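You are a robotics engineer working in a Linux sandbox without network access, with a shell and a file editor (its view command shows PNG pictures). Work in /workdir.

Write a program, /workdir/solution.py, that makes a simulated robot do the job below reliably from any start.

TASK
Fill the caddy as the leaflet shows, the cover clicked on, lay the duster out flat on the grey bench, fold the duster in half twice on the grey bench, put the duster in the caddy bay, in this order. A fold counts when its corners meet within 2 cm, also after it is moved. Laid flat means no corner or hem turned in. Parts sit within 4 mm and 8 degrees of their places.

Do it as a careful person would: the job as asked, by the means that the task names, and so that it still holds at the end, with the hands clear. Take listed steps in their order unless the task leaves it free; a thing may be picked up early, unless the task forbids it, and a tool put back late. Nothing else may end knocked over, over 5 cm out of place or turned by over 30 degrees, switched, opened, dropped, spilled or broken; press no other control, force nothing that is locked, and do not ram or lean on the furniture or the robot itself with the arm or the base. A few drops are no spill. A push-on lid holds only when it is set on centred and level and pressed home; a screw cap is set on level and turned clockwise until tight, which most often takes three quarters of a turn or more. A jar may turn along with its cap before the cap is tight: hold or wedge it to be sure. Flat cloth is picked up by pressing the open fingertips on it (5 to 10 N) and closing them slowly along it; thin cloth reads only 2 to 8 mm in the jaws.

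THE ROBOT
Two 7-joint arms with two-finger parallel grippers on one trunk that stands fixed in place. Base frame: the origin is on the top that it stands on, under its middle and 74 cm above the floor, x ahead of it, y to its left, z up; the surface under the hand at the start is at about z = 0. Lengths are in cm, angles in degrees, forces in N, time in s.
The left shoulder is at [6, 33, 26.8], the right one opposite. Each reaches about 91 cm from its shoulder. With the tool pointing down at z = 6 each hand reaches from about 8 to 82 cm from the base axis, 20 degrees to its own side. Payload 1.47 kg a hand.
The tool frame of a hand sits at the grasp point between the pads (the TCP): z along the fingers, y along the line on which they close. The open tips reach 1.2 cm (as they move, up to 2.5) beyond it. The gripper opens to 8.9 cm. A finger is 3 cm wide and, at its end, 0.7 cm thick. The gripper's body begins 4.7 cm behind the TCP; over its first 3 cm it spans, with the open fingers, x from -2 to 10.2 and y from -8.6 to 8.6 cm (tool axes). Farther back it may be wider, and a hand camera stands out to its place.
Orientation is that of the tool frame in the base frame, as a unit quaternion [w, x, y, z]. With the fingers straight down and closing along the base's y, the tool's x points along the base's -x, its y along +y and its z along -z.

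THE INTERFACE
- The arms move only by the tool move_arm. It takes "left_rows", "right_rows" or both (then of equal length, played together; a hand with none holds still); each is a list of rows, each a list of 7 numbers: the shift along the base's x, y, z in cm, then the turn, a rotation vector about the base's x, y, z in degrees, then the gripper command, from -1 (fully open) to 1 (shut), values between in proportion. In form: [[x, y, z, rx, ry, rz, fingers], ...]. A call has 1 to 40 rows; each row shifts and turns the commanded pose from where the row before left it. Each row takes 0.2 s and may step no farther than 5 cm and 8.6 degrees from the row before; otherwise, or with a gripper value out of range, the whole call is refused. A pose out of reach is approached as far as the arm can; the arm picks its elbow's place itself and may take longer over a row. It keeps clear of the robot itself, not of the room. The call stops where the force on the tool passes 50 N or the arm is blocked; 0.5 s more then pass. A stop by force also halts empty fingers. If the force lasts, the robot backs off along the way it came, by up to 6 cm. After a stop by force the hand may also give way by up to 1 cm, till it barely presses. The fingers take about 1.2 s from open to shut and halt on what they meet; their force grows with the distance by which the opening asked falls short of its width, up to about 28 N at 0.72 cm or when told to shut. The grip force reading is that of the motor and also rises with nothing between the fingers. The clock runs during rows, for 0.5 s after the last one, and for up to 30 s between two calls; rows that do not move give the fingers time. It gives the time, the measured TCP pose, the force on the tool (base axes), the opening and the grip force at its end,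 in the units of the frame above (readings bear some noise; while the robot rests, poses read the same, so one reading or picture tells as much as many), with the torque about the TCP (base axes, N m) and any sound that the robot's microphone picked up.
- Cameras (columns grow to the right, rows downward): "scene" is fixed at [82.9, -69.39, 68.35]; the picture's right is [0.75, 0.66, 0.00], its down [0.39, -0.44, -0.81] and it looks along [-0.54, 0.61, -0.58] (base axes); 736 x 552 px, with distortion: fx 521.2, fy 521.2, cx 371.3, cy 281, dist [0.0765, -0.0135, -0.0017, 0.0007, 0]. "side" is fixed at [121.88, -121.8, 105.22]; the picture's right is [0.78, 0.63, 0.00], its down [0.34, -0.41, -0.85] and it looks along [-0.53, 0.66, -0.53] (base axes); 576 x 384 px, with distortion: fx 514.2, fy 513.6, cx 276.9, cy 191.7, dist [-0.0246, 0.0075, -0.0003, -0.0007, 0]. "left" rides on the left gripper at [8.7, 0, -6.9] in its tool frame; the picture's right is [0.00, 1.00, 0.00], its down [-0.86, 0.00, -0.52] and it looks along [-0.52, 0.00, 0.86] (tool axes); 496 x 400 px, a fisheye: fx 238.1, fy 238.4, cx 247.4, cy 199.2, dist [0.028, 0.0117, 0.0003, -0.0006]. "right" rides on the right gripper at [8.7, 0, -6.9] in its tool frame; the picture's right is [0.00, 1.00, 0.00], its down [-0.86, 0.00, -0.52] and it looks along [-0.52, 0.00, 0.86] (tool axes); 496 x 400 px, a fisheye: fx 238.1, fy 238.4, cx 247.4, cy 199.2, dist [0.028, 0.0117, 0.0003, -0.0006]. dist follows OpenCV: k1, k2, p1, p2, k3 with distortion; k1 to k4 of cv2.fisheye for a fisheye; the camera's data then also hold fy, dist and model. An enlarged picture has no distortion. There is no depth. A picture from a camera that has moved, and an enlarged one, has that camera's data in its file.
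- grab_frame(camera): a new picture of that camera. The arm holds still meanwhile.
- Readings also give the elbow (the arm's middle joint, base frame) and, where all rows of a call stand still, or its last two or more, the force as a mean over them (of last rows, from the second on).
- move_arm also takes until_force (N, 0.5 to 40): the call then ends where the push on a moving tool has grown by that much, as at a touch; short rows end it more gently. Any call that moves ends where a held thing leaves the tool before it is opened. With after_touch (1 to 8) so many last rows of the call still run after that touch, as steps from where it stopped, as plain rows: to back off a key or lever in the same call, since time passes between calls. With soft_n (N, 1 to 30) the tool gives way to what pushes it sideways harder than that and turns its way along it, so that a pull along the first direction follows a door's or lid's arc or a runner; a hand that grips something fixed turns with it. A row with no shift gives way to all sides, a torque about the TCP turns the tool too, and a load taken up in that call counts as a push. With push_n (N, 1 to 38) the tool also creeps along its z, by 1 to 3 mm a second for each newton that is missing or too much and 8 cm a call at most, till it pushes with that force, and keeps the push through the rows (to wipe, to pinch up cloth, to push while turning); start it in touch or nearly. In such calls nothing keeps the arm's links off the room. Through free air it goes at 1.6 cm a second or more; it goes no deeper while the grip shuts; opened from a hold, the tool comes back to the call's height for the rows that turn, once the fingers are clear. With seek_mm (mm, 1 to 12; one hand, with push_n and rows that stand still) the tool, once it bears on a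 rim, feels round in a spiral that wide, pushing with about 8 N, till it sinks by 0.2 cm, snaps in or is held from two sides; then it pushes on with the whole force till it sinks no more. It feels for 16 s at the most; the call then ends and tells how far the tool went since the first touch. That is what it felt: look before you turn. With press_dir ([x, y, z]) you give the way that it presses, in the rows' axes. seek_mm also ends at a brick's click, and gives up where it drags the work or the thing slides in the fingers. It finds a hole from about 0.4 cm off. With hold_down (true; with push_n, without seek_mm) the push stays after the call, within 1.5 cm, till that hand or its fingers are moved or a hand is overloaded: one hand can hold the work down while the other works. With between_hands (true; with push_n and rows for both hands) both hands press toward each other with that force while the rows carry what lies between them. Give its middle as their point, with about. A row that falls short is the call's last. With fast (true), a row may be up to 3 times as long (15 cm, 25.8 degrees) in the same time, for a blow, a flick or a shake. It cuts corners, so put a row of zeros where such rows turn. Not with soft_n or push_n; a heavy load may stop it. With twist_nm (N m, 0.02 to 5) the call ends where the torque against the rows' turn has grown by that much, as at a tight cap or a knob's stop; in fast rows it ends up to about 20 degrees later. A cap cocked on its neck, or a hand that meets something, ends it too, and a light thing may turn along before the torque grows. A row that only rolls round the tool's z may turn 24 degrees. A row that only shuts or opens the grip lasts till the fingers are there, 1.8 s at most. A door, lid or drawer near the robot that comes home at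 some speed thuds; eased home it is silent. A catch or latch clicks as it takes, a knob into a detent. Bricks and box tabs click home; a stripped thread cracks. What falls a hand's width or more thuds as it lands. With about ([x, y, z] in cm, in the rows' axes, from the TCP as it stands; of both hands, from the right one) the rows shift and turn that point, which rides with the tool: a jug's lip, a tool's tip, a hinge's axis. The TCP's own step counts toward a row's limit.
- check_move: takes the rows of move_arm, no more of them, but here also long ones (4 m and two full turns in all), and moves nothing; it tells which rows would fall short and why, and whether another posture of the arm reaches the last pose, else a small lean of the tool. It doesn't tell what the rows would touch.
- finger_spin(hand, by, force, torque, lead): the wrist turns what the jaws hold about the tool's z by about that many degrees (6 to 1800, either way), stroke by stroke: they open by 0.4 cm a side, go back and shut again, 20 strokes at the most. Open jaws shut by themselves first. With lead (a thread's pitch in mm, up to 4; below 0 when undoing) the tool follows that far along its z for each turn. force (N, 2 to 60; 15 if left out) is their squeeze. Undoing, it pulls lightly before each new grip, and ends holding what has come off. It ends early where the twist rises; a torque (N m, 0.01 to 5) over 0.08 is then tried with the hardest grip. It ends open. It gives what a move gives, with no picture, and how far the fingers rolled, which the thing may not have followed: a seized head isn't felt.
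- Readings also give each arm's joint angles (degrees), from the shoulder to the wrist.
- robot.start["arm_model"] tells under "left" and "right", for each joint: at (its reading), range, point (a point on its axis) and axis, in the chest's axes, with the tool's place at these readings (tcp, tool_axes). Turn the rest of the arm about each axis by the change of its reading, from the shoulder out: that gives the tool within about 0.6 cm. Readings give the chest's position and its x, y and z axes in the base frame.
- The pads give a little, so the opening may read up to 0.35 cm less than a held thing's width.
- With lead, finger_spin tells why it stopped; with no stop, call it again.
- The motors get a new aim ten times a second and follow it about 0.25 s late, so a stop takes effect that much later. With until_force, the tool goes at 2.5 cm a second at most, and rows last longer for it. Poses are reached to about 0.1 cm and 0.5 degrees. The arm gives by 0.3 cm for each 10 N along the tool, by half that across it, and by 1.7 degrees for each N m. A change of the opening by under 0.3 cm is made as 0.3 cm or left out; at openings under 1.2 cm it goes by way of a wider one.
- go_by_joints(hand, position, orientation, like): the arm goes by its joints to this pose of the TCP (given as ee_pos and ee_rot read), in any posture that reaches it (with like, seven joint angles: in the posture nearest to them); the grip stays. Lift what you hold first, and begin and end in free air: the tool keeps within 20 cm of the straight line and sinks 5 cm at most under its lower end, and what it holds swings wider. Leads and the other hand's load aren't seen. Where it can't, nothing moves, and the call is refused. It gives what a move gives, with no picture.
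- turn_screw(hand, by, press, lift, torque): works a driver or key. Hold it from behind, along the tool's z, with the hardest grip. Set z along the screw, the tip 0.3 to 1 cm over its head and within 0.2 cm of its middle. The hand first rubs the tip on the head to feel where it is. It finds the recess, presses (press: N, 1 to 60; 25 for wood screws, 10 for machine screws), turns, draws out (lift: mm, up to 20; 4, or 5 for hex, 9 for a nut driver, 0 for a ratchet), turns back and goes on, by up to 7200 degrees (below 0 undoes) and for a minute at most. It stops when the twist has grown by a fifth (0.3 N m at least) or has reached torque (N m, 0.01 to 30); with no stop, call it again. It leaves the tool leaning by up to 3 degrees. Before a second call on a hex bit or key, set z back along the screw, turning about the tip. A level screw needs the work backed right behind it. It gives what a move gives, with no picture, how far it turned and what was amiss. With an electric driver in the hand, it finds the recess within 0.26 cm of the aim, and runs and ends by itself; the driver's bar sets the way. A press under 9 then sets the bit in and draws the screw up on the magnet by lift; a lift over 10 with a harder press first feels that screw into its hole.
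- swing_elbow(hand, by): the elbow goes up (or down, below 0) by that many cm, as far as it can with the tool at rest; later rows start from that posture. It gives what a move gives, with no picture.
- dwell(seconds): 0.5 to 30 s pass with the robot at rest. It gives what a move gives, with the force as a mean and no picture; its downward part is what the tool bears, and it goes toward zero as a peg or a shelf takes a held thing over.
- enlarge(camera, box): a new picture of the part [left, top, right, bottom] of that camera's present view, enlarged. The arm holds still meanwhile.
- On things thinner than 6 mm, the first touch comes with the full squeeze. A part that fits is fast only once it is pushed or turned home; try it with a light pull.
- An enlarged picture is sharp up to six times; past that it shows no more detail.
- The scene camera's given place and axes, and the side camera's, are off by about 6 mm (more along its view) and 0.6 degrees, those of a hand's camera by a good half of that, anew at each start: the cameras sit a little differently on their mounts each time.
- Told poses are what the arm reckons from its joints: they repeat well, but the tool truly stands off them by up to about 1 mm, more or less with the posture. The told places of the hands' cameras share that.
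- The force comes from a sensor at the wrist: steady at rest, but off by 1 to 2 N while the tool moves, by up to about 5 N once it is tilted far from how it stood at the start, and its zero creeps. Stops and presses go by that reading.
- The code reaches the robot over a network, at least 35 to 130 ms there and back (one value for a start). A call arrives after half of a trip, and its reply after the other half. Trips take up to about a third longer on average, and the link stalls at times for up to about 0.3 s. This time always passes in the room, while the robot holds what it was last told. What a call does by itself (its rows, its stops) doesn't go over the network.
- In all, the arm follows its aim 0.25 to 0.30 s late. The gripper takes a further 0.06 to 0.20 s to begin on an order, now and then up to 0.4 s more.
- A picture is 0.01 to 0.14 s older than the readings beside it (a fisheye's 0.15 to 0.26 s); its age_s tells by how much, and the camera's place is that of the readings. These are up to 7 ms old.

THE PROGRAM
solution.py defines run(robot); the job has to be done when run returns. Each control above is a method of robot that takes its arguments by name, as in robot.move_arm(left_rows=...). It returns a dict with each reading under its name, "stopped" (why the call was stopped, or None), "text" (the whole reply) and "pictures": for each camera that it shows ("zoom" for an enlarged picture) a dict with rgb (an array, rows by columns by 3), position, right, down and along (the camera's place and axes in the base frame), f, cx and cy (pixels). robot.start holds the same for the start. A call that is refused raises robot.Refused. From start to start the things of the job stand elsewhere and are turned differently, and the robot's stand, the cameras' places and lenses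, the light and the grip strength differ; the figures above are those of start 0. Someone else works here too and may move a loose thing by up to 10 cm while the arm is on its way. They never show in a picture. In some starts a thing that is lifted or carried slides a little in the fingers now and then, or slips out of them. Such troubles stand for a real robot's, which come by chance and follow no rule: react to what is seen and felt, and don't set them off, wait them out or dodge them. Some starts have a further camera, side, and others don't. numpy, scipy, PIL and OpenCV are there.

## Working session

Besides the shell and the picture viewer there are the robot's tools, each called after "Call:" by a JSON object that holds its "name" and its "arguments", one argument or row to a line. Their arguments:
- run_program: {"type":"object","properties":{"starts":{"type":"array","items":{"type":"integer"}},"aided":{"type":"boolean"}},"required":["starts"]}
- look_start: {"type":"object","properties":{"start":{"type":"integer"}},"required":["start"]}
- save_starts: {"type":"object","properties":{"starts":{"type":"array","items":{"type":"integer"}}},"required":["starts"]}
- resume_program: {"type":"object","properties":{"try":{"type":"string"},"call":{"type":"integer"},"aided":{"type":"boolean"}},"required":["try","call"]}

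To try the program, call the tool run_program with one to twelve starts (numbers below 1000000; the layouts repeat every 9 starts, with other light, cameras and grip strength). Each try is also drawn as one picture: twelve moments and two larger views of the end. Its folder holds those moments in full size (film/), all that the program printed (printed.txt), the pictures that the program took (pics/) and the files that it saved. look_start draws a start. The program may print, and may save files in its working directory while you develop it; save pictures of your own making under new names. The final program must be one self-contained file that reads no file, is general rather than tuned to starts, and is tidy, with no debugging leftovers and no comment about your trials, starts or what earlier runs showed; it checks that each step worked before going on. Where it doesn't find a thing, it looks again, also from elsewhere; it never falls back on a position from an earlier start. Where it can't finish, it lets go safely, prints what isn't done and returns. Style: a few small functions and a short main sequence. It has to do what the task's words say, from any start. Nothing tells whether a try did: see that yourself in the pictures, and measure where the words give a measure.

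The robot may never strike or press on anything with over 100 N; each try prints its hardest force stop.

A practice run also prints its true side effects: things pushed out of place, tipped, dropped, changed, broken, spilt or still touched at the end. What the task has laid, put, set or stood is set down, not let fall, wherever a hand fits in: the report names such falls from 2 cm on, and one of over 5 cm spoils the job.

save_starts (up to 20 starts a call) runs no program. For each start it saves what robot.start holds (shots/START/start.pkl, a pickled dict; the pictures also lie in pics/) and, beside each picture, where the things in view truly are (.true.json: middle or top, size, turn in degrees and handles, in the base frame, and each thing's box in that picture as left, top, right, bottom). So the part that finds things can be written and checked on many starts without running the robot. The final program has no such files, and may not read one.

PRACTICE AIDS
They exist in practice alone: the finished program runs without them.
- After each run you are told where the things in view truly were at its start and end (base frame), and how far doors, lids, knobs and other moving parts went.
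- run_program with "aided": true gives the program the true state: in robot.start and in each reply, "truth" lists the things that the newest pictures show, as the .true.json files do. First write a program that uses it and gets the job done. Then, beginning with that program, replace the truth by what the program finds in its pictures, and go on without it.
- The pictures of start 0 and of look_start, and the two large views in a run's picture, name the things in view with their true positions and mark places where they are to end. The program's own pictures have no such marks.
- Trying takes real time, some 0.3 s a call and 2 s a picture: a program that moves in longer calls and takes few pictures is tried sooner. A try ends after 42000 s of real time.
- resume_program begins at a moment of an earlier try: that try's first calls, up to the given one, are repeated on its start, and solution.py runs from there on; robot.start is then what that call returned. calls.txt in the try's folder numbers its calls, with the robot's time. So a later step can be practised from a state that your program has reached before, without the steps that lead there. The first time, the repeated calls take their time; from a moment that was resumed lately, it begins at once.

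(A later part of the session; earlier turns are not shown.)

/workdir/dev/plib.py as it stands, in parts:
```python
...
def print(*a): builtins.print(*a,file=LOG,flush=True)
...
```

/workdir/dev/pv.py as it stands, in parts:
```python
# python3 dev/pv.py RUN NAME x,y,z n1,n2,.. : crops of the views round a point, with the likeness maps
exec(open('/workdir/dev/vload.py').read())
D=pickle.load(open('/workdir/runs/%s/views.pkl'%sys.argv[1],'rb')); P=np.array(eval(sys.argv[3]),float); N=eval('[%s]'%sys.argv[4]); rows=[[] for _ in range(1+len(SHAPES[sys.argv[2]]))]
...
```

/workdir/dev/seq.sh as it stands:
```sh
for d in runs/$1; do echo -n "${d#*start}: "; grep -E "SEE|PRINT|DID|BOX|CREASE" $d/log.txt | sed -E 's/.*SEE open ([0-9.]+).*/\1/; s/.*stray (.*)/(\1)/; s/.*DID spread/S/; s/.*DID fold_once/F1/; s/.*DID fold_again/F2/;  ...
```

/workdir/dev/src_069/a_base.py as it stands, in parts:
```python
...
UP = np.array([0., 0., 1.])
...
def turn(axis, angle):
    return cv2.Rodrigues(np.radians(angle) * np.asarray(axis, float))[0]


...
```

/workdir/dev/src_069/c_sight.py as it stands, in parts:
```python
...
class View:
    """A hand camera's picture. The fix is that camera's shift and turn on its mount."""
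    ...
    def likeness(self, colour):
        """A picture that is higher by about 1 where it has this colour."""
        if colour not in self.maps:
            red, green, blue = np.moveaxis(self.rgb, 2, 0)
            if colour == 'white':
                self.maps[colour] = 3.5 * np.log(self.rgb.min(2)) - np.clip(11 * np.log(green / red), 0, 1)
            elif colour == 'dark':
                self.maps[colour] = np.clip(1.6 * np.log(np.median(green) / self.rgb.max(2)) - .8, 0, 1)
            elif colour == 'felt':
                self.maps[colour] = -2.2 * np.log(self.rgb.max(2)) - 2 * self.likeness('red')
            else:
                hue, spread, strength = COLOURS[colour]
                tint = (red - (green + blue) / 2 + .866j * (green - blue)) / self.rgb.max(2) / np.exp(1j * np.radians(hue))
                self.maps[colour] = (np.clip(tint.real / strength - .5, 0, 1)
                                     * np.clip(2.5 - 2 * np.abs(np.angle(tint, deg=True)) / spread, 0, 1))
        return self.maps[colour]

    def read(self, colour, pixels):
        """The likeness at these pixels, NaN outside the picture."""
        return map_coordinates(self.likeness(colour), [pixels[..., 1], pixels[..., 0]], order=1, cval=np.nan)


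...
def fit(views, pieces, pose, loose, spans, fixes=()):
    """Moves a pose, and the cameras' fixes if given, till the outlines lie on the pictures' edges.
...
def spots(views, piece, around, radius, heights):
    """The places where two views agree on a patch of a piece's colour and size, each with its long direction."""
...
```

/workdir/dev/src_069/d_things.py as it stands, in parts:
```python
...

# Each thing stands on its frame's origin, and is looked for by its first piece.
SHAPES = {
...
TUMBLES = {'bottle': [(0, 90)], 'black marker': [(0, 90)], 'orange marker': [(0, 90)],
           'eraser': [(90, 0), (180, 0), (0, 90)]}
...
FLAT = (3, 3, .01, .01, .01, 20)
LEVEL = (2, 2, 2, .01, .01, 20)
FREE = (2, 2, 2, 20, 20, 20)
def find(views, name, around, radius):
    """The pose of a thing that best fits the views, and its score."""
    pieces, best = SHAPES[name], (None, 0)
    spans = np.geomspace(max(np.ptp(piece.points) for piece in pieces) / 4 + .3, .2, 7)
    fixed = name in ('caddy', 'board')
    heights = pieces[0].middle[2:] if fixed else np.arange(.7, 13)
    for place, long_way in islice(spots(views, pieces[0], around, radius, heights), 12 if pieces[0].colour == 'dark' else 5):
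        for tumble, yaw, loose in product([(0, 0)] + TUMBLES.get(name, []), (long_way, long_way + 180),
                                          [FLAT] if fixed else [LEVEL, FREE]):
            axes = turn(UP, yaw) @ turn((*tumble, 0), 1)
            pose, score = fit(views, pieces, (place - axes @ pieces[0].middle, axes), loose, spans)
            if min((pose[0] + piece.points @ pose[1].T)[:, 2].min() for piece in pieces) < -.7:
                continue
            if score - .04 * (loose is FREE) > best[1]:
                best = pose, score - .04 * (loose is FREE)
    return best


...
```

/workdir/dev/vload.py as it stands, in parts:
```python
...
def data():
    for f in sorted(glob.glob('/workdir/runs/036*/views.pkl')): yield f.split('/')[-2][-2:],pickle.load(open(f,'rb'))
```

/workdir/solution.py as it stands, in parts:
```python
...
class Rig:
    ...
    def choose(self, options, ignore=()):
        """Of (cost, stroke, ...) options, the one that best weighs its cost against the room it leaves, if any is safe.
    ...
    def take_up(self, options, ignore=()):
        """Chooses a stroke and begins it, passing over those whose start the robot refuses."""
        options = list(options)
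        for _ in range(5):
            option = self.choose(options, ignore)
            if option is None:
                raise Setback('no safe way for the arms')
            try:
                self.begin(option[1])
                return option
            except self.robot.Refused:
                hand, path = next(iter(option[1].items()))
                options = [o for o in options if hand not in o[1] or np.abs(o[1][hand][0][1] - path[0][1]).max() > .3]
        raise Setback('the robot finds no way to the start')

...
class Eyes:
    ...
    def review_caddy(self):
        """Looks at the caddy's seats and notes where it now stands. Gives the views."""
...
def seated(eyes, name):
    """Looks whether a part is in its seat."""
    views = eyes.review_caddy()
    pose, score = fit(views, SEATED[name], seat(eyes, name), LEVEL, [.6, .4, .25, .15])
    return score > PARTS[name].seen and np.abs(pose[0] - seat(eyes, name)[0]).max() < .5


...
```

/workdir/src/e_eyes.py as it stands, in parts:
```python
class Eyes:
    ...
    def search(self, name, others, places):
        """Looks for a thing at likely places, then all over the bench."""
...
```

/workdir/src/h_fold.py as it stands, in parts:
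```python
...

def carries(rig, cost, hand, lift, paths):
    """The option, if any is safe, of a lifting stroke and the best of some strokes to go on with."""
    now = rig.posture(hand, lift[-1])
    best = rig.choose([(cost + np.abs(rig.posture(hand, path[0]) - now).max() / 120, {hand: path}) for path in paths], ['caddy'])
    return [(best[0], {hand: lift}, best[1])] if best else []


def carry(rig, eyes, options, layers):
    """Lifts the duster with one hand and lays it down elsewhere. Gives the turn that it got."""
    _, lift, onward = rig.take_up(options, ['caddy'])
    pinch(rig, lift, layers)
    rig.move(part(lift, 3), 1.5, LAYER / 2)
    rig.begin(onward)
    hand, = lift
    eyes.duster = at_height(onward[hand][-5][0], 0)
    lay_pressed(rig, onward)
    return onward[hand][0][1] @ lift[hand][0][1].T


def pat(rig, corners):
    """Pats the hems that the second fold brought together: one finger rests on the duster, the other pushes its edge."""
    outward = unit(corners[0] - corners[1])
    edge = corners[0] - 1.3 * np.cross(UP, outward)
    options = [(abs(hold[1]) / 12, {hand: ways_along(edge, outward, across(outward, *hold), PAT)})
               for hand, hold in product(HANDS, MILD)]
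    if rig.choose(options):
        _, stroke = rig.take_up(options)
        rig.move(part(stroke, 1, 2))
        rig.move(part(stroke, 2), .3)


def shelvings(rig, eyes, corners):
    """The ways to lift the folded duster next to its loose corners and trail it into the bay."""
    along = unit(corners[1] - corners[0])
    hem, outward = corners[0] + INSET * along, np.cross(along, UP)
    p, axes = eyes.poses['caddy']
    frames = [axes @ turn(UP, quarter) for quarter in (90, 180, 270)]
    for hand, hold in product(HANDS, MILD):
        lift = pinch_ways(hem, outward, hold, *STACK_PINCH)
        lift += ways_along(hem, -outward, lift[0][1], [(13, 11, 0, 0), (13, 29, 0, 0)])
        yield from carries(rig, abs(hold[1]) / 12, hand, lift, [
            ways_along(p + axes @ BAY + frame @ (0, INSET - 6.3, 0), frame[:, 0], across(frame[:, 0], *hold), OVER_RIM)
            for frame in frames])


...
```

View /tmp/m.png

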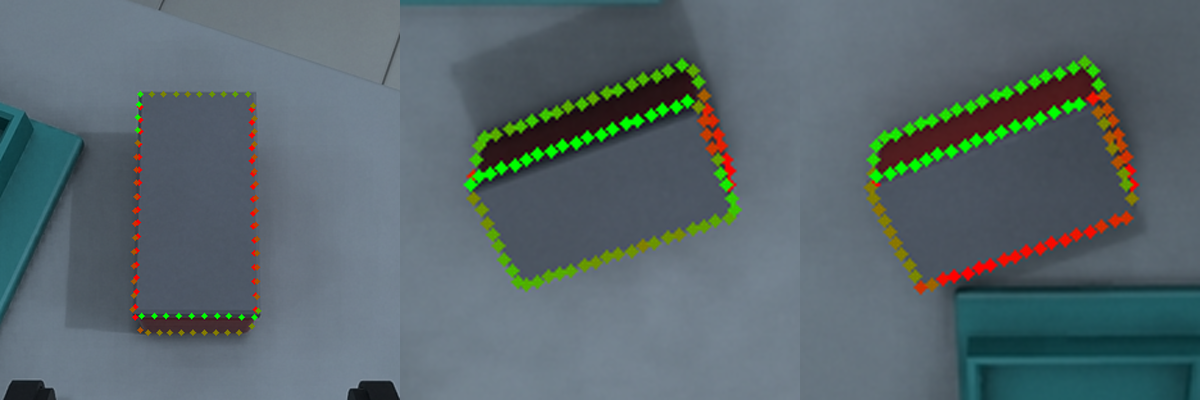

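```bash
cd /workdir && cp -r src dev/src_091 && python3 - <<'EOF'
import re
p='/workdir/src/c_sight.py'; s=open(p).read()
s=s.replace("""self.maps[colour] = -2.2 * np.log(self.rgb.max(2)) - 2 * self.likeness('red')""",
"""self.maps[colour] = (np.clip(8 * np.log(blue / green), -.5, .5) - 2.2 * np.log(self.rgb.max(2))
                                     - 2 * self.likeness('red'))""")
open(p,'w').write(s)
p='/workdir/src/d_things.py'; s=open(p).read()
old=s[s.index("    for place, long_way in islice("):s.index("            if min((pose[0]")]
new='''    patches = [(piece, *spot) for piece in pieces[:1 + (name == 'eraser')]
               for spot in islice(spots(views, piece, around, radius, heights), 12 if piece.colour == 'dark' else 5)]
    for piece, place, long_way in patches:
        for tumble, yaw, loose in product([(0, 0)] + TUMBLES.get(name, []), (long_way, long_way + 180),
                                          [FLAT] if fixed else [LEVEL, FREE]):
            axes = turn(UP, yaw) @ turn((*tumble, 0), 1)
            pose, score = fit(views, pieces, (place - axes @ piece.middle, axes), loose, spans)
'''
s=s.replace(old,new)
s=s.replace("if min((pose[0] + piece.points @ pose[1].T)[:, 2].min() for piece in pieces) < -.7:","if min((pose[0] + each.points @ pose[1].T)[:, 2].min() for each in pieces) < -.7:")
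s=s.replace("and is looked for by its first piece.","and is looked for by its first piece (the eraser by either).")
open(p,'w').write(s)
EOF
cat > dev/er.py <<'EOF'
exec(open('/workdir/dev/vload.py').read())
D=pickle.load(open('/workdir/runs/069_start212/views.pkl','rb')); P=np.array([45.66,16,3.2])
Vs=[(v['n'],View(v['pic'],v['hand'],v['fix'])) for v in D]
for N in (351,358,377,385,405,423,431,453,460,473,480,486,507,513,557,580,588,610):
    k=[n for n,_ in Vs].index(N); t=time.time(); r=find([Vs[k-1][1],Vs[k][1]],'eraser',P+(3,4,0),17); print(N,r[0] and r[0][0],'%.2f'%r[1],'%.1fs'%(time.time()-t))
import re
for d in sorted(glob.glob('/workdir/runs/069_*')):
    D=pickle.load(open(d+'/views.pkl','rb')); ns=[v['n'] for v in D]
    for l in open(d+'/log.txt'):
        if 'find eraser' in l:
            k=ns.index(int(re.search(r'#(\d+)',l)[1])); vs=[View(v['pic'],v['hand'],v['fix']) for v in D[k-1:k+1]]
            t=time.time(); r=find(vs,'eraser',D[k]['poses']['board'][0],17); print(l.strip(),'->',r[0] and r[0][0],'%.2f'%r[1],'%.1fs'%(time.time()-t)); break
EOF
python3 dev/er.py
```

```text
351 [45.68 16.01  3.19] 0.50 1.3s
358 [36.2  23.81  8.08] 0.30 1.3s
377 [34.57 24.38  8.75] 0.33 1.1s
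385 [35.05 23.29  9.24] 0.28 1.3s
405 [45.66 15.96  3.16] 0.61 1.3s
423 [36.53 23.76 10.62] 0.32 1.1s
431 [45.72 15.88  3.11] 0.47 1.4s
453 [34.81 22.93 12.9 ] 0.32 1.1s
460 [30.54 27.87  2.83] 0.37 1.2s
473 [36.69 24.36 10.16] 0.29 1.1s
480 [32.43  8.82  3.93] 0.29 1.2s
486 [45.6  16.07  3.35] 0.70 1.5s
507 [43.39 17.02  3.25] 0.30 1.3s
513 [45.67 16.02  3.19] 0.45 1.3s
557 [45.73 15.98  3.29] 0.63 1.3s
580 [45.6  16.06  3.21] 0.51 1.3s
588 [32.98 26.03  4.39] 0.36 1.1s
610 [37.   23.86  8.62] 0.33 1.2s
[104 #54] find eraser [ 20.61 -18.12   0.83] yaw 19 up 1.00 0.72 -> [ 20.61 -18.11   0.84] 0.74 1.8s
[94 #51] find eraser [ 41.04 -27.14   0.73] yaw 86 up 1.00 0.73 -> [ 41.04 -27.14   0.73] 0.76 1.7s
[92 #51] find eraser [ 43.04 -25.4    0.97] yaw 84 up 1.00 0.73 -> [ 43.04 -25.4    0.98] 0.76 1.7s
[94 #49] find eraser [ 42.45 -25.32   0.94] yaw -97 up 1.00 0.74 -> [ 42.46 -25.32   0.92] 0.76 1.7s
[86 #46] find eraser [ 38.82 -22.57   0.89] yaw -71 up 1.00 0.69 -> [ 38.83 -22.57   0.88] 0.71 1.9s
[96 #54] find eraser [ 40.95 -13.34   0.87] yaw 84 up 1.00 0.72 -> [ 40.95 -13.35   0.88] 0.74 1.8s
[96 #53] find eraser [ 39.71 -24.7    0.43] yaw -69 up 1.00 0.62 -> [ 39.71 -24.69   0.41] 0.64 1.7s
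[95 #51] find eraser [ 39.27 -19.87   0.7 ] yaw 97 up 1.00 0.72 -> [ 39.27 -19.87   0.7 ] 0.76 1.7s
[89 #49] find eraser [ 20.22 -16.04   0.87] yaw -128 up 1.00 0.66 -> [ 20.22 -16.03   0.88] 0.67 1.7s
[106 #53] find eraser [ 20.65 -18.09   0.75] yaw 19 up 1.00 0.74 -> [ 20.66 -18.09   0.75] 0.75 1.9s
[90 #50] find eraser [ 41.05 -27.16   0.88] yaw -94 up 1.00 0.75 -> [ 41.05 -27.16   0.89] 0.77 1.7s
[95 #51] find eraser [ 43.07 -25.43   0.96] yaw 85 up 1.00 0.69 -> [ 43.07 -25.45   0.95] 0.73 1.7s
```

```bash
cd /workdir && cp dev/src_091/d_things.py src/d_things.py && for r in 209 210; do grep -E "PRINT|DID|caddy" runs/069_start$r/log.txt | cut -c1-130 | tail -32; echo; done
```

```text
[27 #17] find caddy [58.38 26.82 -0.  ] yaw 46 up 1.00 0.59
[65 #35] fit 6 ['caddy'] [ 0.05 -0.31 -0.  ] 0.74
[118 #60] fit 1 ['caddy'] [0.17 0.13 0.  ] 0.41
[140 #70] fit 2 ['caddy'] [0.07 0.14 0.  ] 0.72
[168 #81] fit 1 ['caddy'] [ 0.1   0.24 -0.  ] 0.53
[182 #91] fit 2 ['caddy'] [-0.07  0.04  0.  ] 0.72
[186 #94] fit 1 ['caddy'] [ 0.02 -0.02  0.  ] 0.68
[210 #105] fit 2 ['caddy'] [ 0.01 -0.03  0.  ] 0.75
[228 #116] fit 1 ['caddy'] [ 0.06 -0.02  0.  ] 0.79
[248 #127] fit 2 ['caddy'] [ 0.   -0.01  0.  ] 0.68
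[271 #138] fit 1 ['caddy'] [ 0.02 -0.05 -0.  ] 0.68
[311 #150] fit 2 ['caddy'] [-0.37 -0.32 -0.  ] 0.65
[331 #161] fit 1 ['caddy'] [0.07 0.2  0.  ] 0.43
[353 #173] fit 2 ['caddy'] [0.14 0.15 0.  ] 0.58
[468 #212] DID spread
[563 #252] DID spread
[667 #295] DID spread
[773 #338] DID spread
[852 #371] DID fold_once
[901 #393] PRINT Setback (folding and stowing the duster): the pinch missed the cloth
[944 #412] PRINT Setback (folding and stowing the duster): the pinch missed the cloth
[1028 #445] DID carry
[1116 #479] DID spread
[1233 #518] DID spread
[1327 #556] DID spread
[1405 #589] DID carry

[26 #15] find caddy [58.73 26.52  0.  ] yaw 45 up 1.00 0.65
[65 #33] fit 6 ['caddy'] [-0.41 -0.08  0.  ] 0.70
[138 #64] fit 1 ['caddy'] [ 0.12 -0.09  0.  ] 0.64
[160 #74] fit 2 ['caddy'] [ 0.07  0.04 -0.  ] 0.74
[188 #86] fit 1 ['caddy'] [ 0.27  0.04 -0.  ] 0.57
[207 #97] fit 2 ['caddy'] [ 0.04  0.01 -0.  ] 0.75
[212 #100] fit 1 ['caddy'] [-0.15  0.01  0.  ] 0.69
[233 #110] fit 2 ['caddy'] [-0.1  -0.04 -0.  ] 0.77
[250 #121] fit 1 ['caddy'] [0.14 0.04 0.  ] 0.77
[271 #133] fit 2 ['caddy'] [-0.03 -0.08 -0.  ] 0.69
[290 #144] fit 1 ['caddy'] [-0.02  0.04  0.  ] 0.64
[315 #154] fit 2 ['caddy'] [ 0.04  0.03 -0.  ] 0.68
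[325 #159] PRINT Setback (placing the eraser): the eraser has moved
[337 #165] fit 2 ['caddy'] [-0.06 -0.01  0.  ] 0.64
[379 #187] PRINT Setback (placing the eraser): the eraser needs another grip
[398 #195] fit 2 ['caddy'] [-0.11  0.03  0.  ] 0.72
[433 #213] fit 1 ['caddy'] [0.24 0.21 0.  ] 0.44
[456 #226] fit 2 ['caddy'] [-0.05  0.09 -0.  ] 0.59
[568 #261] DID spread
[664 #299] DID spread
[767 #342] DID spread
[860 #378] DID spread
[927 #409] DID fold_once
[986 #438] DID fold_again
[1089 #480] DID carry
[1210 #519] DID spread
[1300 #555] DID spread
[1409 #597] DID spread
[1549 #646] DID spread
[1676 #699] DID spread
```

```bash
cd /workdir && python3 - <<'EOF'
p='/workdir/src/h_fold.py'; s=open(p).read()
s=s.replace('''def carries(rig, cost, hand, lift, paths):''','''def carries(rig, cost, hand, lift, paths, ignore=()):''')
s=s.replace("""{hand: path}) for path in paths], ['caddy'])""","""{hand: path}) for path in paths], ignore)""")
s=s.replace("""            for frame in frames])""","""            for frame in frames], ['caddy'])""")
s=s.replace("""    _, lift, onward = rig.take_up(options, ['caddy'])
""","""    options = list(options)
    _, lift, onward = rig.take_up(options, [] if rig.choose(options) else ['caddy'])
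""")
s=s.replace("""        pat(rig, corners)
""","""        eyes.review_caddy()
        pat(rig, corners)
""")
open(p,'w').write(s)
EOF
./build.sh dev/spy.py dev/cspy.py; python3 -c "import ast;ast.parse(open('/workdir/solution.py').read())"
```

```text
(no output)
```

Call:
{"name": "run_program", "arguments": {
  "starts": [213,214,215,216,217,218,219,220,221,222,223,224],
  "aided": true
}}

```text
start 213: the program ran to its end; ended at 861 s after 402 calls; force stops 0; side effects: none; picture: runs/092_start213/film.png
truly, at the start (base frame, cm): pump bottle middle [31.4, -32.9, 6.6], turned 83.0 degrees; slim black marker middle [32.9, -21.0, 6.9], turned 83.0 degrees; slim orange marker middle [32.2, -26.5, 6.9], turned 83.0 degrees; red eraser middle [42.5, -25.3, 2.5], turned 83.0 degrees; pump cover middle [41.2, -35.2, 2.6], turned 83.0 degrees; duster middle [27.4, 2.8, 2.0], its own corners [[36.1, 7.5, 0.3], [35.7, -2.5, 0.4], [17.6, -3.1, 0.3], [26.1, 14.9, 0.6]], 29% lying open; grey bench top [12.6, -2.0, 0.0], turned -90.0 degrees; caddy bay top [37.6, 39.0, 0.6], turned 90.0 degrees; small parts board middle [37.0, -28.6, 1.9], turned 83.0 degrees; cleaning caddy middle [37.6, 35.0, 2.0], turned 90.0 degrees
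truly, at the end (base frame, cm): pump bottle middle [30.8, 25.0, 6.3], turned 70.0 degrees; slim black marker middle [36.4, 22.7, 6.2], turned 101.0 degrees; slim orange marker middle [36.4, 27.0, 6.2], turned 95.0 degrees; red eraser middle [43.2, 24.9, 2.2], turned 0.0 degrees; pump cover middle [30.8, 25.0, 10.8], turned 74.0 degrees; duster middle [35.1, 37.2, 1.8], its own corners [[28.3, 30.5, 1.3], [28.3, 31.2, 0.8], [29.4, 30.0, 3.7], [28.3, 30.2, 1.9]], 26% lying open; grey bench top [12.6, -2.0, 0.0], turned -90.0 degrees; caddy bay top [37.6, 39.0, 0.6], turned 90.0 degrees; board eraser middle [68.0, 64.6, 25.9], turned 0.0 degrees; cleaning caddy middle [37.6, 35.0, 2.0], turned 90.0 degrees

start 214: the program ran to its end; ended at 991 s after 439 calls; force stops 0; side effects: none; picture: runs/092_start214/film.png
truly, at the start (base frame, cm): pump bottle middle [32.2, -34.4, 6.6], turned 109.0 degrees; slim black marker middle [28.4, -23.0, 6.9], turned 109.0 degrees; slim orange marker middle [30.2, -28.2, 6.9], turned 109.0 degrees; red eraser middle [38.8, -22.7, 2.5], turned 109.0 degrees; pump cover middle [42.0, -32.2, 2.6], turned 109.0 degrees; duster middle [27.4, 2.8, 2.0], its own corners [[36.1, 7.5, 0.3], [35.7, -2.5, 0.4], [17.6, -3.1, 0.3], [26.1, 14.9, 0.6]], 29% lying open; grey bench top [12.6, -2.0, 0.0], turned -90.0 degrees; caddy bay top [37.6, 39.0, 0.6], turned 90.0 degrees; small parts board middle [35.4, -28.1, 1.9], turned 109.0 degrees; cleaning caddy middle [37.6, 35.0, 2.0], turned 90.0 degrees
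truly, at the end (base frame, cm): pump bottle middle [30.7, 24.6, 6.3], turned 98.0 degrees; slim black marker middle [36.2, 22.2, 6.2], turned 116.0 degrees; slim orange marker middle [36.3, 26.5, 6.2], turned 121.0 degrees; red eraser middle [43.0, 24.5, 2.2], turned -1.0 degrees; pump cover middle [30.7, 24.6, 10.8], turned 98.0 degrees; duster middle [35.1, 36.9, 1.8], its own corners [[28.2, 30.0, 1.4], [28.4, 30.3, 0.9], [29.3, 30.2, 3.9], [28.2, 29.9, 1.9]], 25% lying open; grey bench top [12.6, -2.0, 0.0], turned -90.0 degrees; caddy bay top [37.7, 38.5, 0.6], turned 89.0 degrees; cleaning caddy middle [37.6, 34.5, 2.0], turned 89.0 degrees; board eraser middle [68.0, 64.6, 25.9], turned 0.0 degrees

start 215: the program ran to its end; ended at 892 s after 384 calls; force stops 0; side effects: none; picture: runs/092_start215/film.png
truly, at the start (base frame, cm): pump bottle middle [30.0, -21.3, 6.6], turned 84.0 degrees; slim black marker middle [31.3, -9.4, 6.9], turned 84.0 degrees; slim orange marker middle [30.7, -14.8, 6.9], turned 84.0 degrees; red eraser middle [40.9, -13.5, 2.5], turned 84.0 degrees; pump cover middle [39.8, -23.4, 2.6], turned 84.0 degrees; duster middle [27.4, 12.8, 2.0], its own corners [[36.1, 17.5, 0.3], [35.7, 7.5, 0.4], [17.7, 6.9, 0.3], [26.1, 24.9, 0.6]], 29% lying open; grey bench top [12.6, 8.0, 0.0], turned -90.0 degrees; caddy bay top [37.6, 49.0, 0.6], turned 90.0 degrees; small parts board middle [35.5, -16.9, 1.9], turned 84.0 degrees; cleaning caddy middle [37.6, 45.0, 2.0], turned 90.0 degrees
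truly, at the end (base frame, cm): pump bottle middle [30.2, 35.7, 6.3], turned 107.0 degrees; slim black marker middle [35.7, 33.3, 6.2], turned 131.0 degrees; slim orange marker middle [35.9, 37.6, 6.2], turned 110.0 degrees; red eraser middle [42.6, 35.3, 2.2], turned -2.0 degrees; pump cover middle [30.2, 35.7, 10.8], turned 72.0 degrees; duster middle [34.9, 52.2, 2.0], its own corners [[28.2, 58.2, 3.3], [29.2, 59.1, 1.8], [28.7, 59.0, 1.3], [28.9, 59.0, 0.9]], 24% lying open; grey bench top [12.6, 8.0, 0.0], turned -90.0 degrees; caddy bay top [37.4, 49.5, 0.6], turned 88.0 degrees; cleaning caddy middle [37.3, 45.5, 2.0], turned 88.0 degrees; board eraser middle [68.0, 74.6, 25.9], turned 0.0 degrees
Setback (placing the eraser): it slipped out of the fingers

start 216: the program ran to its end; ended at 976 s after 448 calls; force stops 0; side effects: none; picture: runs/092_start216/film.png
truly, at the start (base frame, cm): pump bottle middle [33.5, -36.5, 6.6], turned 111.0 degrees; slim black marker middle [29.2, -25.3, 6.9], turned 111.0 degrees; slim orange marker middle [31.2, -30.4, 6.9], turned 111.0 degrees; red eraser middle [39.7, -24.6, 2.5], turned 111.0 degrees; pump cover middle [43.2, -33.9, 2.6], turned 111.0 degrees; duster middle [27.4, 2.8, 2.0], its own corners [[36.1, 7.5, 0.3], [35.7, -2.5, 0.4], [17.6, -3.1, 0.3], [26.1, 14.9, 0.6]], 29% lying open; grey bench top [12.6, -2.0, 0.0], turned -90.0 degrees; caddy bay top [37.6, 39.0, 0.6], turned 90.0 degrees; small parts board middle [36.4, -30.1, 1.9], turned 111.0 degrees; cleaning caddy middle [37.6, 35.0, 2.0], turned 90.0 degrees
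truly, at the end (base frame, cm): pump bottle middle [30.9, 24.9, 6.3], turned 121.0 degrees; slim black marker middle [36.4, 22.6, 6.2], turned 112.0 degrees; slim orange marker middle [36.4, 26.9, 6.2], turned 96.0 degrees; red eraser middle [43.2, 24.8, 2.2], turned 179.0 degrees; pump cover middle [30.9, 24.9, 10.8], turned 104.0 degrees; duster middle [35.7, 41.6, 1.9], its own corners [[29.7, 48.4, 1.0], [29.1, 47.7, 3.3], [29.4, 49.2, 3.2], [28.7, 48.1, 1.7]], 25% lying open; grey bench top [12.6, -2.0, 0.0], turned -90.0 degrees; caddy bay top [37.8, 38.9, 0.6], turned 89.0 degrees; cleaning caddy middle [37.8, 34.9, 2.0], turned 89.0 degrees; board eraser middle [68.0, 64.6, 25.9], turned 0.0 degrees

start 217: the program ran to its end; ended at 1026 s after 460 calls; force stops 0; side effects: none; picture: runs/092_start217/film.png
truly, at the start (base frame, cm): pump bottle middle [30.6, -30.1, 6.6], turned 98.0 degrees; slim black marker middle [28.9, -18.2, 6.9], turned 98.0 degrees; slim orange marker middle [29.7, -23.7, 6.9], turned 98.0 degrees; red eraser middle [39.3, -19.8, 2.5], turned 98.0 degrees; pump cover middle [40.6, -29.8, 2.6], turned 98.0 degrees; duster middle [27.4, 2.8, 2.0], its own corners [[36.1, 7.5, 0.3], [35.7, -2.5, 0.4], [17.6, -3.1, 0.3], [26.1, 14.9, 0.6]], 29% lying open; grey bench top [12.6, -2.0, 0.0], turned -90.0 degrees; caddy bay top [37.6, 39.0, 0.6], turned 90.0 degrees; small parts board middle [34.8, -24.5, 1.9], turned 98.0 degrees; cleaning caddy middle [37.6, 35.0, 2.0], turned 90.0 degrees
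truly, at the end (base frame, cm): pump bottle middle [30.9, 25.0, 6.3], turned 131.0 degrees; slim black marker middle [36.6, 22.8, 6.2], turned 99.0 degrees; slim orange marker middle [36.5, 27.1, 6.2], turned 84.0 degrees; red eraser middle [43.4, 25.2, 2.2], turned 0.0 degrees; pump cover middle [30.9, 25.0, 10.8], turned 94.0 degrees; duster middle [35.4, 41.9, 2.0], its own corners [[28.3, 49.1, 3.1], [30.2, 48.4, 1.6], [30.0, 48.4, 0.9], [28.6, 47.8, 3.1]], 25% lying open; grey bench top [12.6, -2.0, 0.0], turned -90.0 degrees; caddy bay top [37.7, 39.1, 0.6], turned 90.0 degrees; cleaning caddy middle [37.7, 35.1, 2.0], turned 90.0 degrees; board eraser middle [68.0, 64.6, 25.9], turned 0.0 degrees
Setback (folding and stowing the duster): a hem was turned back

start 218: the program ran to its end; ended at 1168 s after 500 calls; force stops 0; side effects: none; picture: runs/092_start218/film.png
truly, at the start (base frame, cm): pump bottle middle [6.8, -17.0, 6.6], turned 52.0 degrees; slim black marker middle [14.2, -7.5, 6.9], turned 52.0 degrees; slim orange marker middle [10.8, -11.9, 6.9], turned 52.0 degrees; red eraser middle [20.2, -16.1, 2.5], turned 52.0 degrees; pump cover middle [14.0, -23.9, 2.6], turned 52.0 degrees; duster middle [28.4, 10.9, 2.0], its own corners [[37.9, 8.1, 0.3], [30.5, 1.3, 0.4], [17.4, 13.6, 0.3], [36.1, 20.4, 0.6]], 29% lying open; grey bench top [14.6, 18.0, 0.0], turned -135.0 degrees; caddy bay top [61.2, 29.3, 0.6], turned 45.0 degrees; cleaning caddy middle [58.4, 26.5, 2.0], turned 45.0 degrees; small parts board middle [13.8, -16.1, 1.9], turned 52.0 degrees
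truly, at the end (base frame, cm): pump bottle middle [47.1, 24.1, 6.3], turned 55.0 degrees; slim black marker middle [49.2, 18.4, 6.2], turned 56.0 degrees; slim orange marker middle [52.3, 21.4, 6.2], turned 38.0 degrees; red eraser middle [55.5, 14.9, 2.2], turned 133.0 degrees; pump cover middle [47.1, 24.1, 10.8], turned 55.0 degrees; duster middle [61.7, 25.5, 1.9], its own corners [[61.4, 15.6, 1.3], [60.5, 16.4, 0.9], [63.0, 17.2, 3.2], [61.0, 15.9, 1.9]], 26% lying open; grey bench top [14.6, 18.0, 0.0], turned -135.0 degrees; caddy bay top [61.9, 28.7, 0.6], turned 43.0 degrees; cleaning caddy middle [59.0, 25.9, 2.0], turned 43.0 degrees; board eraser middle [100.8, 25.9, 25.9], turned -45.0 degrees
Setback (placing the bottle): it slipped out of the fingers
Setback (placing the bottle): no safe way to take the bottle
Setback (placing the bottle): it slipped out of the fingers
Setback (placing the eraser): the eraser does not go in

start 219: the program ran to its end; ended at 1104 s after 476 calls; force stops 0; side effects: none; picture: runs/092_start219/film.png
truly, at the start (base frame, cm): pump bottle middle [8.9, -11.6, 6.6], turned 19.0 degrees; slim black marker middle [20.2, -7.6, 6.9], turned 19.0 degrees; slim orange marker middle [15.0, -9.4, 6.9], turned 19.0 degrees; red eraser middle [20.7, -18.1, 2.5], turned 19.0 degrees; pump cover middle [11.2, -21.4, 2.6], turned 19.0 degrees; duster middle [28.4, 10.9, 2.0], its own corners [[37.9, 8.1, 0.3], [30.5, 1.3, 0.4], [17.4, 13.6, 0.3], [36.1, 20.4, 0.6]], 29% lying open; grey bench top [14.6, 18.0, 0.0], turned -135.0 degrees; caddy bay top [61.2, 29.3, 0.6], turned 45.0 degrees; cleaning caddy middle [58.4, 26.5, 2.0], turned 45.0 degrees; small parts board middle [15.2, -14.7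, 1.9], turned 19.0 degrees
truly, at the end (base frame, cm): pump bottle middle [46.0, 23.7, 6.3], turned 33.0 degrees; slim black marker middle [48.1, 18.0, 6.2], turned -54.0 degrees; slim orange marker middle [51.2, 21.0, 6.2], turned 11.0 degrees; red eraser middle [54.4, 14.7, 2.2], turned -46.0 degrees; pump cover middle [46.0, 23.7, 10.8], turned 14.0 degrees; duster middle [60.8, 25.0, 1.8], its own corners [[60.6, 15.4, 1.0], [62.1, 16.0, 3.6], [59.8, 15.7, 2.7], [60.8, 15.6, 2.5]], 25% lying open; grey bench top [14.6, 18.0, 0.0], turned -135.0 degrees; caddy bay top [60.8, 28.4, 0.6], turned 44.0 degrees; cleaning caddy middle [57.9, 25.7, 2.0], turned 44.0 degrees; board eraser middle [100.8, 25.9, 25.9], turned -45.0 degrees
Setback (folding and stowing the duster): the pinch missed the cloth
Setback (folding and stowing the duster): the pinch missed the cloth

start 220: the program ran to its end; ended at 903 s after 403 calls; force stops 0; side effects: none; picture: runs/092_start220/film.png
truly, at the start (base frame, cm): pump bottle middle [30.5, -35.4, 6.6], turned 86.0 degrees; slim black marker middle [31.3, -23.5, 6.9], turned 86.0 degrees; slim orange marker middle [30.9, -28.9, 6.9], turned 86.0 degrees; red eraser middle [41.1, -27.1, 2.5], turned 86.0 degrees; pump cover middle [40.4, -37.1, 2.6], turned 86.0 degrees; duster middle [27.4, 2.8, 2.0], its own corners [[36.1, 7.5, 0.3], [35.7, -2.5, 0.4], [17.6, -3.1, 0.3], [26.1, 14.9, 0.6]], 29% lying open; grey bench top [12.6, -2.0, 0.0], turned -90.0 degrees; caddy bay top [37.6, 39.0, 0.6], turned 90.0 degrees; small parts board middle [35.8, -30.8, 1.9], turned 86.0 degrees; cleaning caddy middle [37.6, 35.0, 2.0], turned 90.0 degrees
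truly, at the end (base frame, cm): pump bottle middle [30.7, 24.7, 6.3], turned 126.0 degrees; slim black marker middle [36.2, 22.4, 6.2], turned 103.0 degrees; slim orange marker middle [36.3, 26.7, 6.2], turned 100.0 degrees; red eraser middle [43.0, 24.7, 2.2], turned -1.0 degrees; pump cover middle [30.7, 24.7, 10.8], turned 98.0 degrees; duster middle [35.2, 37.1, 1.8], its own corners [[28.6, 29.8, 1.4], [28.7, 30.5, 0.9], [29.4, 30.5, 3.1], [28.2, 30.4, 1.1]], 25% lying open; grey bench top [12.6, -2.0, 0.0], turned -90.0 degrees; caddy bay top [37.6, 38.7, 0.6], turned 89.0 degrees; board eraser middle [68.0, 64.6, 25.9], turned 0.0 degrees; cleaning caddy middle [37.6, 34.7, 2.0], turned 89.0 degrees

start 221: the program ran to its end; ended at 921 s after 434 calls; force stops 0; side effects: none; picture: runs/092_start221/film.png
truly, at the start (base frame, cm): pump bottle middle [32.1, -33.4, 6.6], turned 84.0 degrees; slim black marker middle [33.4, -21.5, 6.9], turned 84.0 degrees; slim orange marker middle [32.8, -26.9, 6.9], turned 84.0 degrees; red eraser middle [43.0, -25.5, 2.5], turned 84.0 degrees; pump cover middle [41.9, -35.4, 2.6], turned 84.0 degrees; duster middle [27.4, 2.8, 2.0], its own corners [[36.1, 7.5, 0.3], [35.7, -2.5, 0.4], [17.6, -3.1, 0.3], [26.1, 14.9, 0.6]], 29% lying open; grey bench top [12.6, -2.0, 0.0], turned -90.0 degrees; caddy bay top [37.6, 39.0, 0.6], turned 90.0 degrees; small parts board middle [37.6, -29.0, 1.9], turned 84.0 degrees; cleaning caddy middle [37.6, 35.0, 2.0], turned 90.0 degrees
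truly, at the end (base frame, cm): pump bottle middle [30.9, 25.1, 6.3], turned 83.0 degrees; slim black marker middle [36.5, 22.8, 6.2], turned 101.0 degrees; slim orange marker middle [36.5, 27.0, 6.2], turned 69.0 degrees; red eraser middle [43.3, 25.1, 2.2], turned 0.0 degrees; pump cover middle [30.9, 25.1, 10.8], turned 80.0 degrees; duster middle [35.3, 37.2, 1.8], its own corners [[28.4, 30.0, 1.0], [29.6, 30.2, 3.9], [28.4, 30.4, 2.1], [28.4, 30.0, 1.5]], 26% lying open; grey bench top [12.6, -2.0, 0.0], turned -90.0 degrees; caddy bay top [37.7, 39.1, 0.6], turned 90.0 degrees; cleaning caddy middle [37.7, 35.1, 2.0], turned 90.0 degrees; board eraser middle [68.0, 64.6, 25.9], turned 0.0 degrees
Setback (placing the eraser): it slipped out of the fingers

start 222: the program ran to its end; ended at 864 s after 395 calls; force stops 0; side effects: none; picture: runs/092_start222/film.png
truly, at the start (base frame, cm): pump bottle middle [31.4, -32.9, 6.6], turned 83.0 degrees; slim black marker middle [32.9, -21.0, 6.9], turned 83.0 degrees; slim orange marker middle [32.2, -26.5, 6.9], turned 83.0 degrees; red eraser middle [42.5, -25.3, 2.5], turned 83.0 degrees; pump cover middle [41.2, -35.2, 2.6], turned 83.0 degrees; duster middle [27.4, 2.8, 2.0], its own corners [[36.1, 7.5, 0.3], [35.7, -2.5, 0.4], [17.6, -3.1, 0.3], [26.1, 14.9, 0.6]], 29% lying open; grey bench top [12.6, -2.0, 0.0], turned -90.0 degrees; caddy bay top [37.6, 39.0, 0.6], turned 90.0 degrees; cleaning caddy middle [37.6, 35.0, 2.0], turned 90.0 degrees; small parts board middle [37.0, -28.6, 1.9], turned 83.0 degrees
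truly, at the end (base frame, cm): pump bottle middle [30.9, 25.0, 6.3], turned 123.0 degrees; slim black marker middle [36.5, 22.8, 6.2], turned 102.0 degrees; slim orange marker middle [36.4, 27.1, 6.2], turned 76.0 degrees; red eraser middle [43.2, 25.2, 2.2], turned 0.0 degrees; pump cover middle [30.9, 25.0, 10.8], turned 96.0 degrees; duster middle [35.6, 41.8, 1.8], its own corners [[28.7, 47.5, 3.7], [29.0, 48.4, 2.0], [28.5, 48.4, 1.5], [28.8, 48.3, 0.9]], 26% lying open; grey bench top [12.6, -2.0, 0.0], turned -90.0 degrees; caddy bay top [37.6, 39.1, 0.6], turned 90.0 degrees; board eraser middle [68.0, 64.6, 25.9], turned 0.0 degrees; cleaning caddy middle [37.6, 35.1, 2.0], turned 90.0 degrees

start 223: the program ran to its end; ended at 1025 s after 450 calls; force stops 0; side effects: none; picture: runs/092_start223/film.png
truly, at the start (base frame, cm): pump bottle middle [32.2, -34.4, 6.6], turned 109.0 degrees; slim black marker middle [28.4, -23.0, 6.9], turned 109.0 degrees; slim orange marker middle [30.2, -28.2, 6.9], turned 109.0 degrees; red eraser middle [38.8, -22.7, 2.5], turned 109.0 degrees; pump cover middle [42.0, -32.2, 2.6], turned 109.0 degrees; duster middle [27.4, 2.8, 2.0], its own corners [[36.1, 7.5, 0.3], [35.7, -2.5, 0.4], [17.6, -3.1, 0.3], [26.1, 14.9, 0.6]], 29% lying open; grey bench top [12.6, -2.0, 0.0], turned -90.0 degrees; caddy bay top [37.6, 39.0, 0.6], turned 90.0 degrees; small parts board middle [35.4, -28.1, 1.9], turned 109.0 degrees; cleaning caddy middle [37.6, 35.0, 2.0], turned 90.0 degrees
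truly, at the end (base frame, cm): pump bottle middle [31.1, 25.2, 6.3], turned 94.0 degrees; slim black marker middle [36.7, 22.8, 6.2], turned 102.0 degrees; slim orange marker middle [36.8, 27.1, 6.2], turned 116.0 degrees; red eraser middle [43.5, 24.8, 2.2], turned -1.0 degrees; pump cover middle [31.1, 25.2, 10.8], turned 120.0 degrees; duster middle [35.8, 37.2, 1.8], its own corners [[28.8, 30.4, 0.9], [30.2, 30.2, 3.4], [28.7, 30.7, 1.7], [29.2, 30.5, 1.5]], 25% lying open; grey bench top [12.6, -2.0, 0.0], turned -90.0 degrees; caddy bay top [38.2, 39.0, 0.6], turned 89.0 degrees; cleaning caddy middle [38.1, 35.0, 2.0], turned 89.0 degrees; board eraser middle [68.0, 64.6, 25.9], turned 0.0 degrees

start 224: the program ran to its end; ended at 919 s after 416 calls; force stops 0; side effects: none; picture: runs/092_start224/film.png
truly, at the start (base frame, cm): pump bottle middle [30.0, -21.3, 6.6], turned 84.0 degrees; slim black marker middle [31.3, -9.4, 6.9], turned 84.0 degrees; slim orange marker middle [30.7, -14.8, 6.9], turned 84.0 degrees; red eraser middle [40.9, -13.5, 2.5], turned 84.0 degrees; pump cover middle [39.8, -23.4, 2.6], turned 84.0 degrees; duster middle [27.4, 12.8, 2.0], its own corners [[36.1, 17.5, 0.3], [35.7, 7.5, 0.4], [17.7, 6.9, 0.3], [26.1, 24.9, 0.6]], 29% lying open; grey bench top [12.6, 8.0, 0.0], turned -90.0 degrees; caddy bay top [37.6, 49.0, 0.6], turned 90.0 degrees; cleaning caddy middle [37.6, 45.0, 2.0], turned 90.0 degrees; small parts board middle [35.5, -16.9, 1.9], turned 84.0 degrees
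truly, at the end (base frame, cm): pump bottle middle [30.8, 34.8, 6.3], turned 65.0 degrees; slim black marker middle [36.4, 32.5, 6.2], turned 19.0 degrees; slim orange marker middle [36.4, 36.8, 6.2], turned 95.0 degrees; red eraser middle [43.2, 34.8, 2.2], turned 0.0 degrees; pump cover middle [30.8, 34.8, 10.8], turned 79.0 degrees; duster middle [35.7, 51.3, 1.8], its own corners [[29.0, 58.2, 1.3], [29.1, 57.9, 0.9], [28.6, 57.1, 3.5], [29.1, 58.2, 1.9]], 26% lying open; grey bench top [12.6, 8.0, 0.0], turned -90.0 degrees; caddy bay top [37.7, 48.8, 0.6], turned 90.0 degrees; cleaning caddy middle [37.7, 44.8, 2.0], turned 90.0 degrees; board eraser middle [68.0, 74.6, 25.9], turned 0.0 degrees
```

```bash
cd /workdir; python3 dev/ev4.py '092*' | sed -E 's/  CA/\n CA/g'; sh dev/seq.sh '092*'
```

```text
213 A 0.4,0.5 F1  0.3,-0.0  0.5, 0.2  F2  0.4, 0.1|  0.6, 0.4|  0.4,-1.0| MAX 1.4 3D 2.3 z0.3,0.8,1.4,2.3 w1.1
 CA  0.7, 0.2|  1.1, 0.3|  1.0,-1.4| MAX 1.7 3D 2.6 z0.9,1.4,1.9,2.8 w2.1 o0.26
 CA  0.7, 0.0|  1.0, 0.0|  1.2,-1.1| MAX 1.6 3D 3.3 z0.8,1.3,1.9,3.7 w2.1 o0.26
214 A 0.4,0.5 F1  0.0, 0.4  1.0, 0.4  F2  0.0, 0.3| -0.1, 1.2| -0.7,-0.5| MAX 1.8 3D 2.5 z0.4,0.9,1.4,2.7 w1.0
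 CA  0.3, 0.4|  0.6, 0.9|  0.1,-1.0| MAX 2.0 3D 2.4 z0.9,1.4,1.9,3.1 w2.1 o0.27
 CA  0.3, 0.2|  0.4, 0.2|  0.1,-0.9| MAX 1.1 3D 3.1 z0.9,1.4,1.9,3.9 w2.1 o0.25
215 A 0.5,0.7 F1  0.3,-0.0  0.3, 0.1  F2  0.2, 0.1|  0.0, 0.9| -0.1,-0.8| MAX 1.7 3D 2.0 z0.3,0.8,1.2,2.1 w1.1
 CA  0.3, 0.1| -0.1, 0.8|  0.0,-0.9| MAX 1.7 3D 2.0 z0.9,1.4,1.6,2.6 w2.0 o0.25
 CA  0.2, 0.0| -0.3, 0.1|  0.7,-0.8| MAX 1.3 3D 2.6 z0.9,1.3,1.8,3.3 w2.0 o0.24
216 B 0.4,0.4 F1  1.0,-0.3  0.7,-0.3  F2  1.0,-0.3|  0.0, 0.9| -0.0,-1.0| MAX 1.9 3D 2.0 z0.3,1.0,1.4,2.0 w0.8
 CA  0.9,-0.9| -0.0, 0.2|  0.2,-1.3| MAX 1.5 3D 2.5 z0.9,1.7,2.0,3.0 w1.9 o0.25
 CA  1.0,-0.2|  0.2, 0.8|  0.6,-0.7| MAX 1.5 3D 2.5 z1.0,1.7,3.2,3.3 w1.9 o0.25
217 B 0.4,0.4 F1  0.7,-0.1  1.4,-0.2  F2  0.7,-0.1|  0.2, 0.8| -5.3,-11.1| MAX 13.1 3D 13.2 z0.3,1.0,1.4,2.6 w0.9
 CA -0.2,-0.0|  0.9, 0.4|  0.6,-1.2| MAX 1.7 3D 2.4 z0.9,1.6,1.6,2.9 w1.8 o0.25
 CA -0.1,-0.0|  1.6, 0.9|  1.5,-0.4| MAX 1.9 3D 3.1 z0.9,1.8,2.9,3.6 w1.8 o0.25
 CA -0.2,-0.0|  1.6, 1.0|  1.5,-0.4| MAX 2.0 3D 2.7 z0.9,1.6,3.1,3.1 w1.8 o0.25
218 A 0.4,0.4 F1  0.8,-0.1  0.8,-0.2  F2  0.8,-0.1| -0.3, 1.1|  0.3,-2.7| MAX 3.8 3D 4.0 z0.3,0.9,1.0,2.1 w0.8
 CA  1.2,-0.2|  0.8, 0.7|  1.2,-2.6| MAX 3.3 3D 3.4 z0.9,1.4,1.7,2.6 w2.1 o0.26
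 CA  1.2,-0.0|  0.7, 0.0|  1.3,-2.3| MAX 2.6 3D 3.5 z0.9,1.3,1.9,3.2 w2.1 o0.26
219 B 0.4,0.6 F1  0.4,-0.4  0.6,-0.4  F2  0.4,-0.3| -0.3, 0.8| -0.4,-1.6| MAX 2.4 3D 2.6 z0.3,1.0,1.4,2.3 w0.9
 CA  0.2,-0.3| -0.1, 1.0|  0.0,-1.6| MAX 2.5 3D 2.7 z0.9,1.5,1.9,2.7 w2.3 o0.26
 CA  0.0,-0.3| -0.8, 0.3|  0.8,-1.4| MAX 2.3 3D 3.1 z1.0,2.5,2.7,3.6 w2.3 o0.25
220 A 0.4,0.4 F1  0.4, 0.2  0.8, 0.2  F2  0.4, 0.2| -0.6, 1.5| -1.0,-0.2| MAX 1.7 3D 2.1 z0.3,0.8,1.0,2.1 w1.1
 CA  0.8, 0.1|  0.3, 1.1| -0.0,-0.7| MAX 1.9 3D 2.3 z0.9,1.4,1.4,2.7 w1.9 o0.26
 CA  0.7, 0.2|  0.1, 0.5|  0.1,-0.7| MAX 1.2 3D 2.3 z0.9,1.4,1.1,3.1 w1.9 o0.25
221 B 0.4,0.5 F1  0.7, 0.0  0.2, 0.0  F2  0.7,-0.1| -0.1, 0.7|  0.0,-0.9| MAX 1.6 3D 2.3 z0.3,1.0,1.5,2.4 w1.1
 CA -0.1, 0.2| -0.4, 1.0| -0.2,-0.9| MAX 1.9 3D 2.2 z1.0,1.6,2.0,3.0 w2.0 o0.26
 CA  0.0, 0.0| -0.4,-0.0| -0.1,-1.2| MAX 1.2 3D 3.1 z1.0,1.5,2.1,3.9 w2.0 o0.26
222 A 0.5,0.4 F1  0.4, 0.3  0.8, 0.5  F2  0.3, 0.4|  0.3, 1.1| -0.0,-0.4| MAX 1.5 3D 1.9 z0.3,0.9,1.3,2.2 w1.0
 CA  0.4, 0.3|  0.3, 1.1| -0.1,-0.7| MAX 1.9 3D 2.1 z0.9,1.5,1.8,2.8 w2.2 o0.27
 CA  0.3, 0.1| -0.2, 0.1|  0.1,-0.8| MAX 0.9 3D 2.9 z0.9,1.5,2.0,3.7 w2.2 o0.26
223 B 0.5,0.4 F1  0.6,-0.2  0.8,-0.2  F2  0.7,-0.2| -0.3, 1.1| -0.5,-0.8| MAX 1.9 3D 2.0 z0.3,0.9,1.5,2.0 w0.9
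 CA -0.2,-0.1| -0.2, 1.2|  0.1,-1.1| MAX 2.3 3D 2.5 z0.9,1.5,1.8,2.8 w1.9 o0.25
 CA -0.1,-0.4| -0.3, 0.1|  0.3,-1.4| MAX 1.6 3D 2.9 z0.9,1.5,1.7,3.4 w1.9 o0.25
224 A 0.4,0.5 F1 -0.2, 0.2  0.9, 0.2  F2 -0.1, 0.2|  0.1, 1.2| -0.4,-0.6| MAX 1.8 3D 2.0 z0.3,0.8,1.2,2.1 w1.0
 CA  0.3, 0.4|  0.5, 1.1|  0.3,-0.8| MAX 1.9 3D 2.1 z0.9,1.4,1.8,2.7 w2.0 o0.27
 CA  0.1, 0.3| -0.0, 0.3|  0.5,-0.8| MAX 1.2 3D 2.8 z0.9,1.3,1.9,3.5 w2.0 o0.26
213: 0.29 (12.2) S 0.89 (1.5) S 1.00 (0.5) F1 0.50 (0.7) F2 0.27 (0.5) c.014 P C 0.26 (0.6) c.027 N 0.26 (0.7) 
214: 0.29 (11.8) S 0.79 (2.7) S 0.88 (4.3) S 1.00 (0.6) F1 0.51 (0.9) F2 0.27 (0.8) c.021 P C 0.27 (0.9) c.034 N 0.25 (0.8) 
215: [it slipped out] 0.29 (11.9) S 0.74 (2.6) S 1.00 (0.5) F1 0.51 (0.8) F2 0.27 (0.7) c.017 P C 0.25 (0.7) c.022 N 0.24 (1.0) 
216: 0.29 (11.5) S 0.74 (2.6) S 0.96 (2.5) S 1.00 (0.4) F1 0.50 (0.9) F2 0.27 (1.0) c.017 P C 0.25 (0.9) c.026 N 0.25 (0.9) 
217: 0.29 (11.8) S 0.78 (3.8) S 0.79 (2.1) S 0.99 (0.6) F1 0.51 (0.7) F2 0.26 (1.2) c.239 [a hem was turn] 0.26 (0.8) c.017 P C 0.25 (0.9) c.028 N 0.25 (0.9) N 0.25 (0.7) 
218: [it slipped out] [no safe way to] [it slipped out] [the eraser doe] 0.29 (12.4) S 0.61 (1.9) S 0.84 (0.9) S 1.00 (0.5) F1 0.50 (0.7) F2 0.28 (0.9) c.060 P C 0.26 (1.0) c.078 N 0.26 (0.8) 
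219: 0.29 (12.6) S 0.72 (4.2) S 0.93 (1.7) S 1.00 (0.9) [the pinch miss] 0.99 (0.6) [the pinch miss] 0.98 (0.6) F1 0.51 (1.0) F2 0.27 (1.2) c.023 P C 0.26 (1.0) c.024 N 0.25 (1.0) 
220: 0.29 (12.3) S 0.80 (7.0) S 1.00 (0.4) F1 0.50 (0.8) F2 0.27 (1.0) c.015 P C 0.26 (1.0) c.025 N 0.25 (1.0) 
221: [it slipped out] 0.29 (12.3) S 0.78 (4.2) S 1.00 (0.4) F1 0.49 (0.7) F2 0.26 (0.8) c.019 P C 0.26 (1.0) c.029 N 0.26 (1.0) 
222: 0.29 (11.9) S 0.77 (13.8) S 1.00 (0.5) F1 0.52 (0.8) F2 0.27 (0.7) c.015 P C 0.27 (0.8) c.031 N 0.26 (0.8) 
223: 0.29 (12.2) S 0.78 (2.9) S 0.92 (3.6) S 1.00 (0.4) F1 0.50 (0.9) F2 0.27 (1.0) c.019 P C 0.25 (0.9) c.022 N 0.25 (0.8) 
224: 0.29 (13.0) S 0.72 (3.8) S 1.00 (0.5) F1 0.51 (0.7) F2 0.27 (0.6) c.020 P C 0.27 (0.7) c.030 N 0.26 (0.6) 
```

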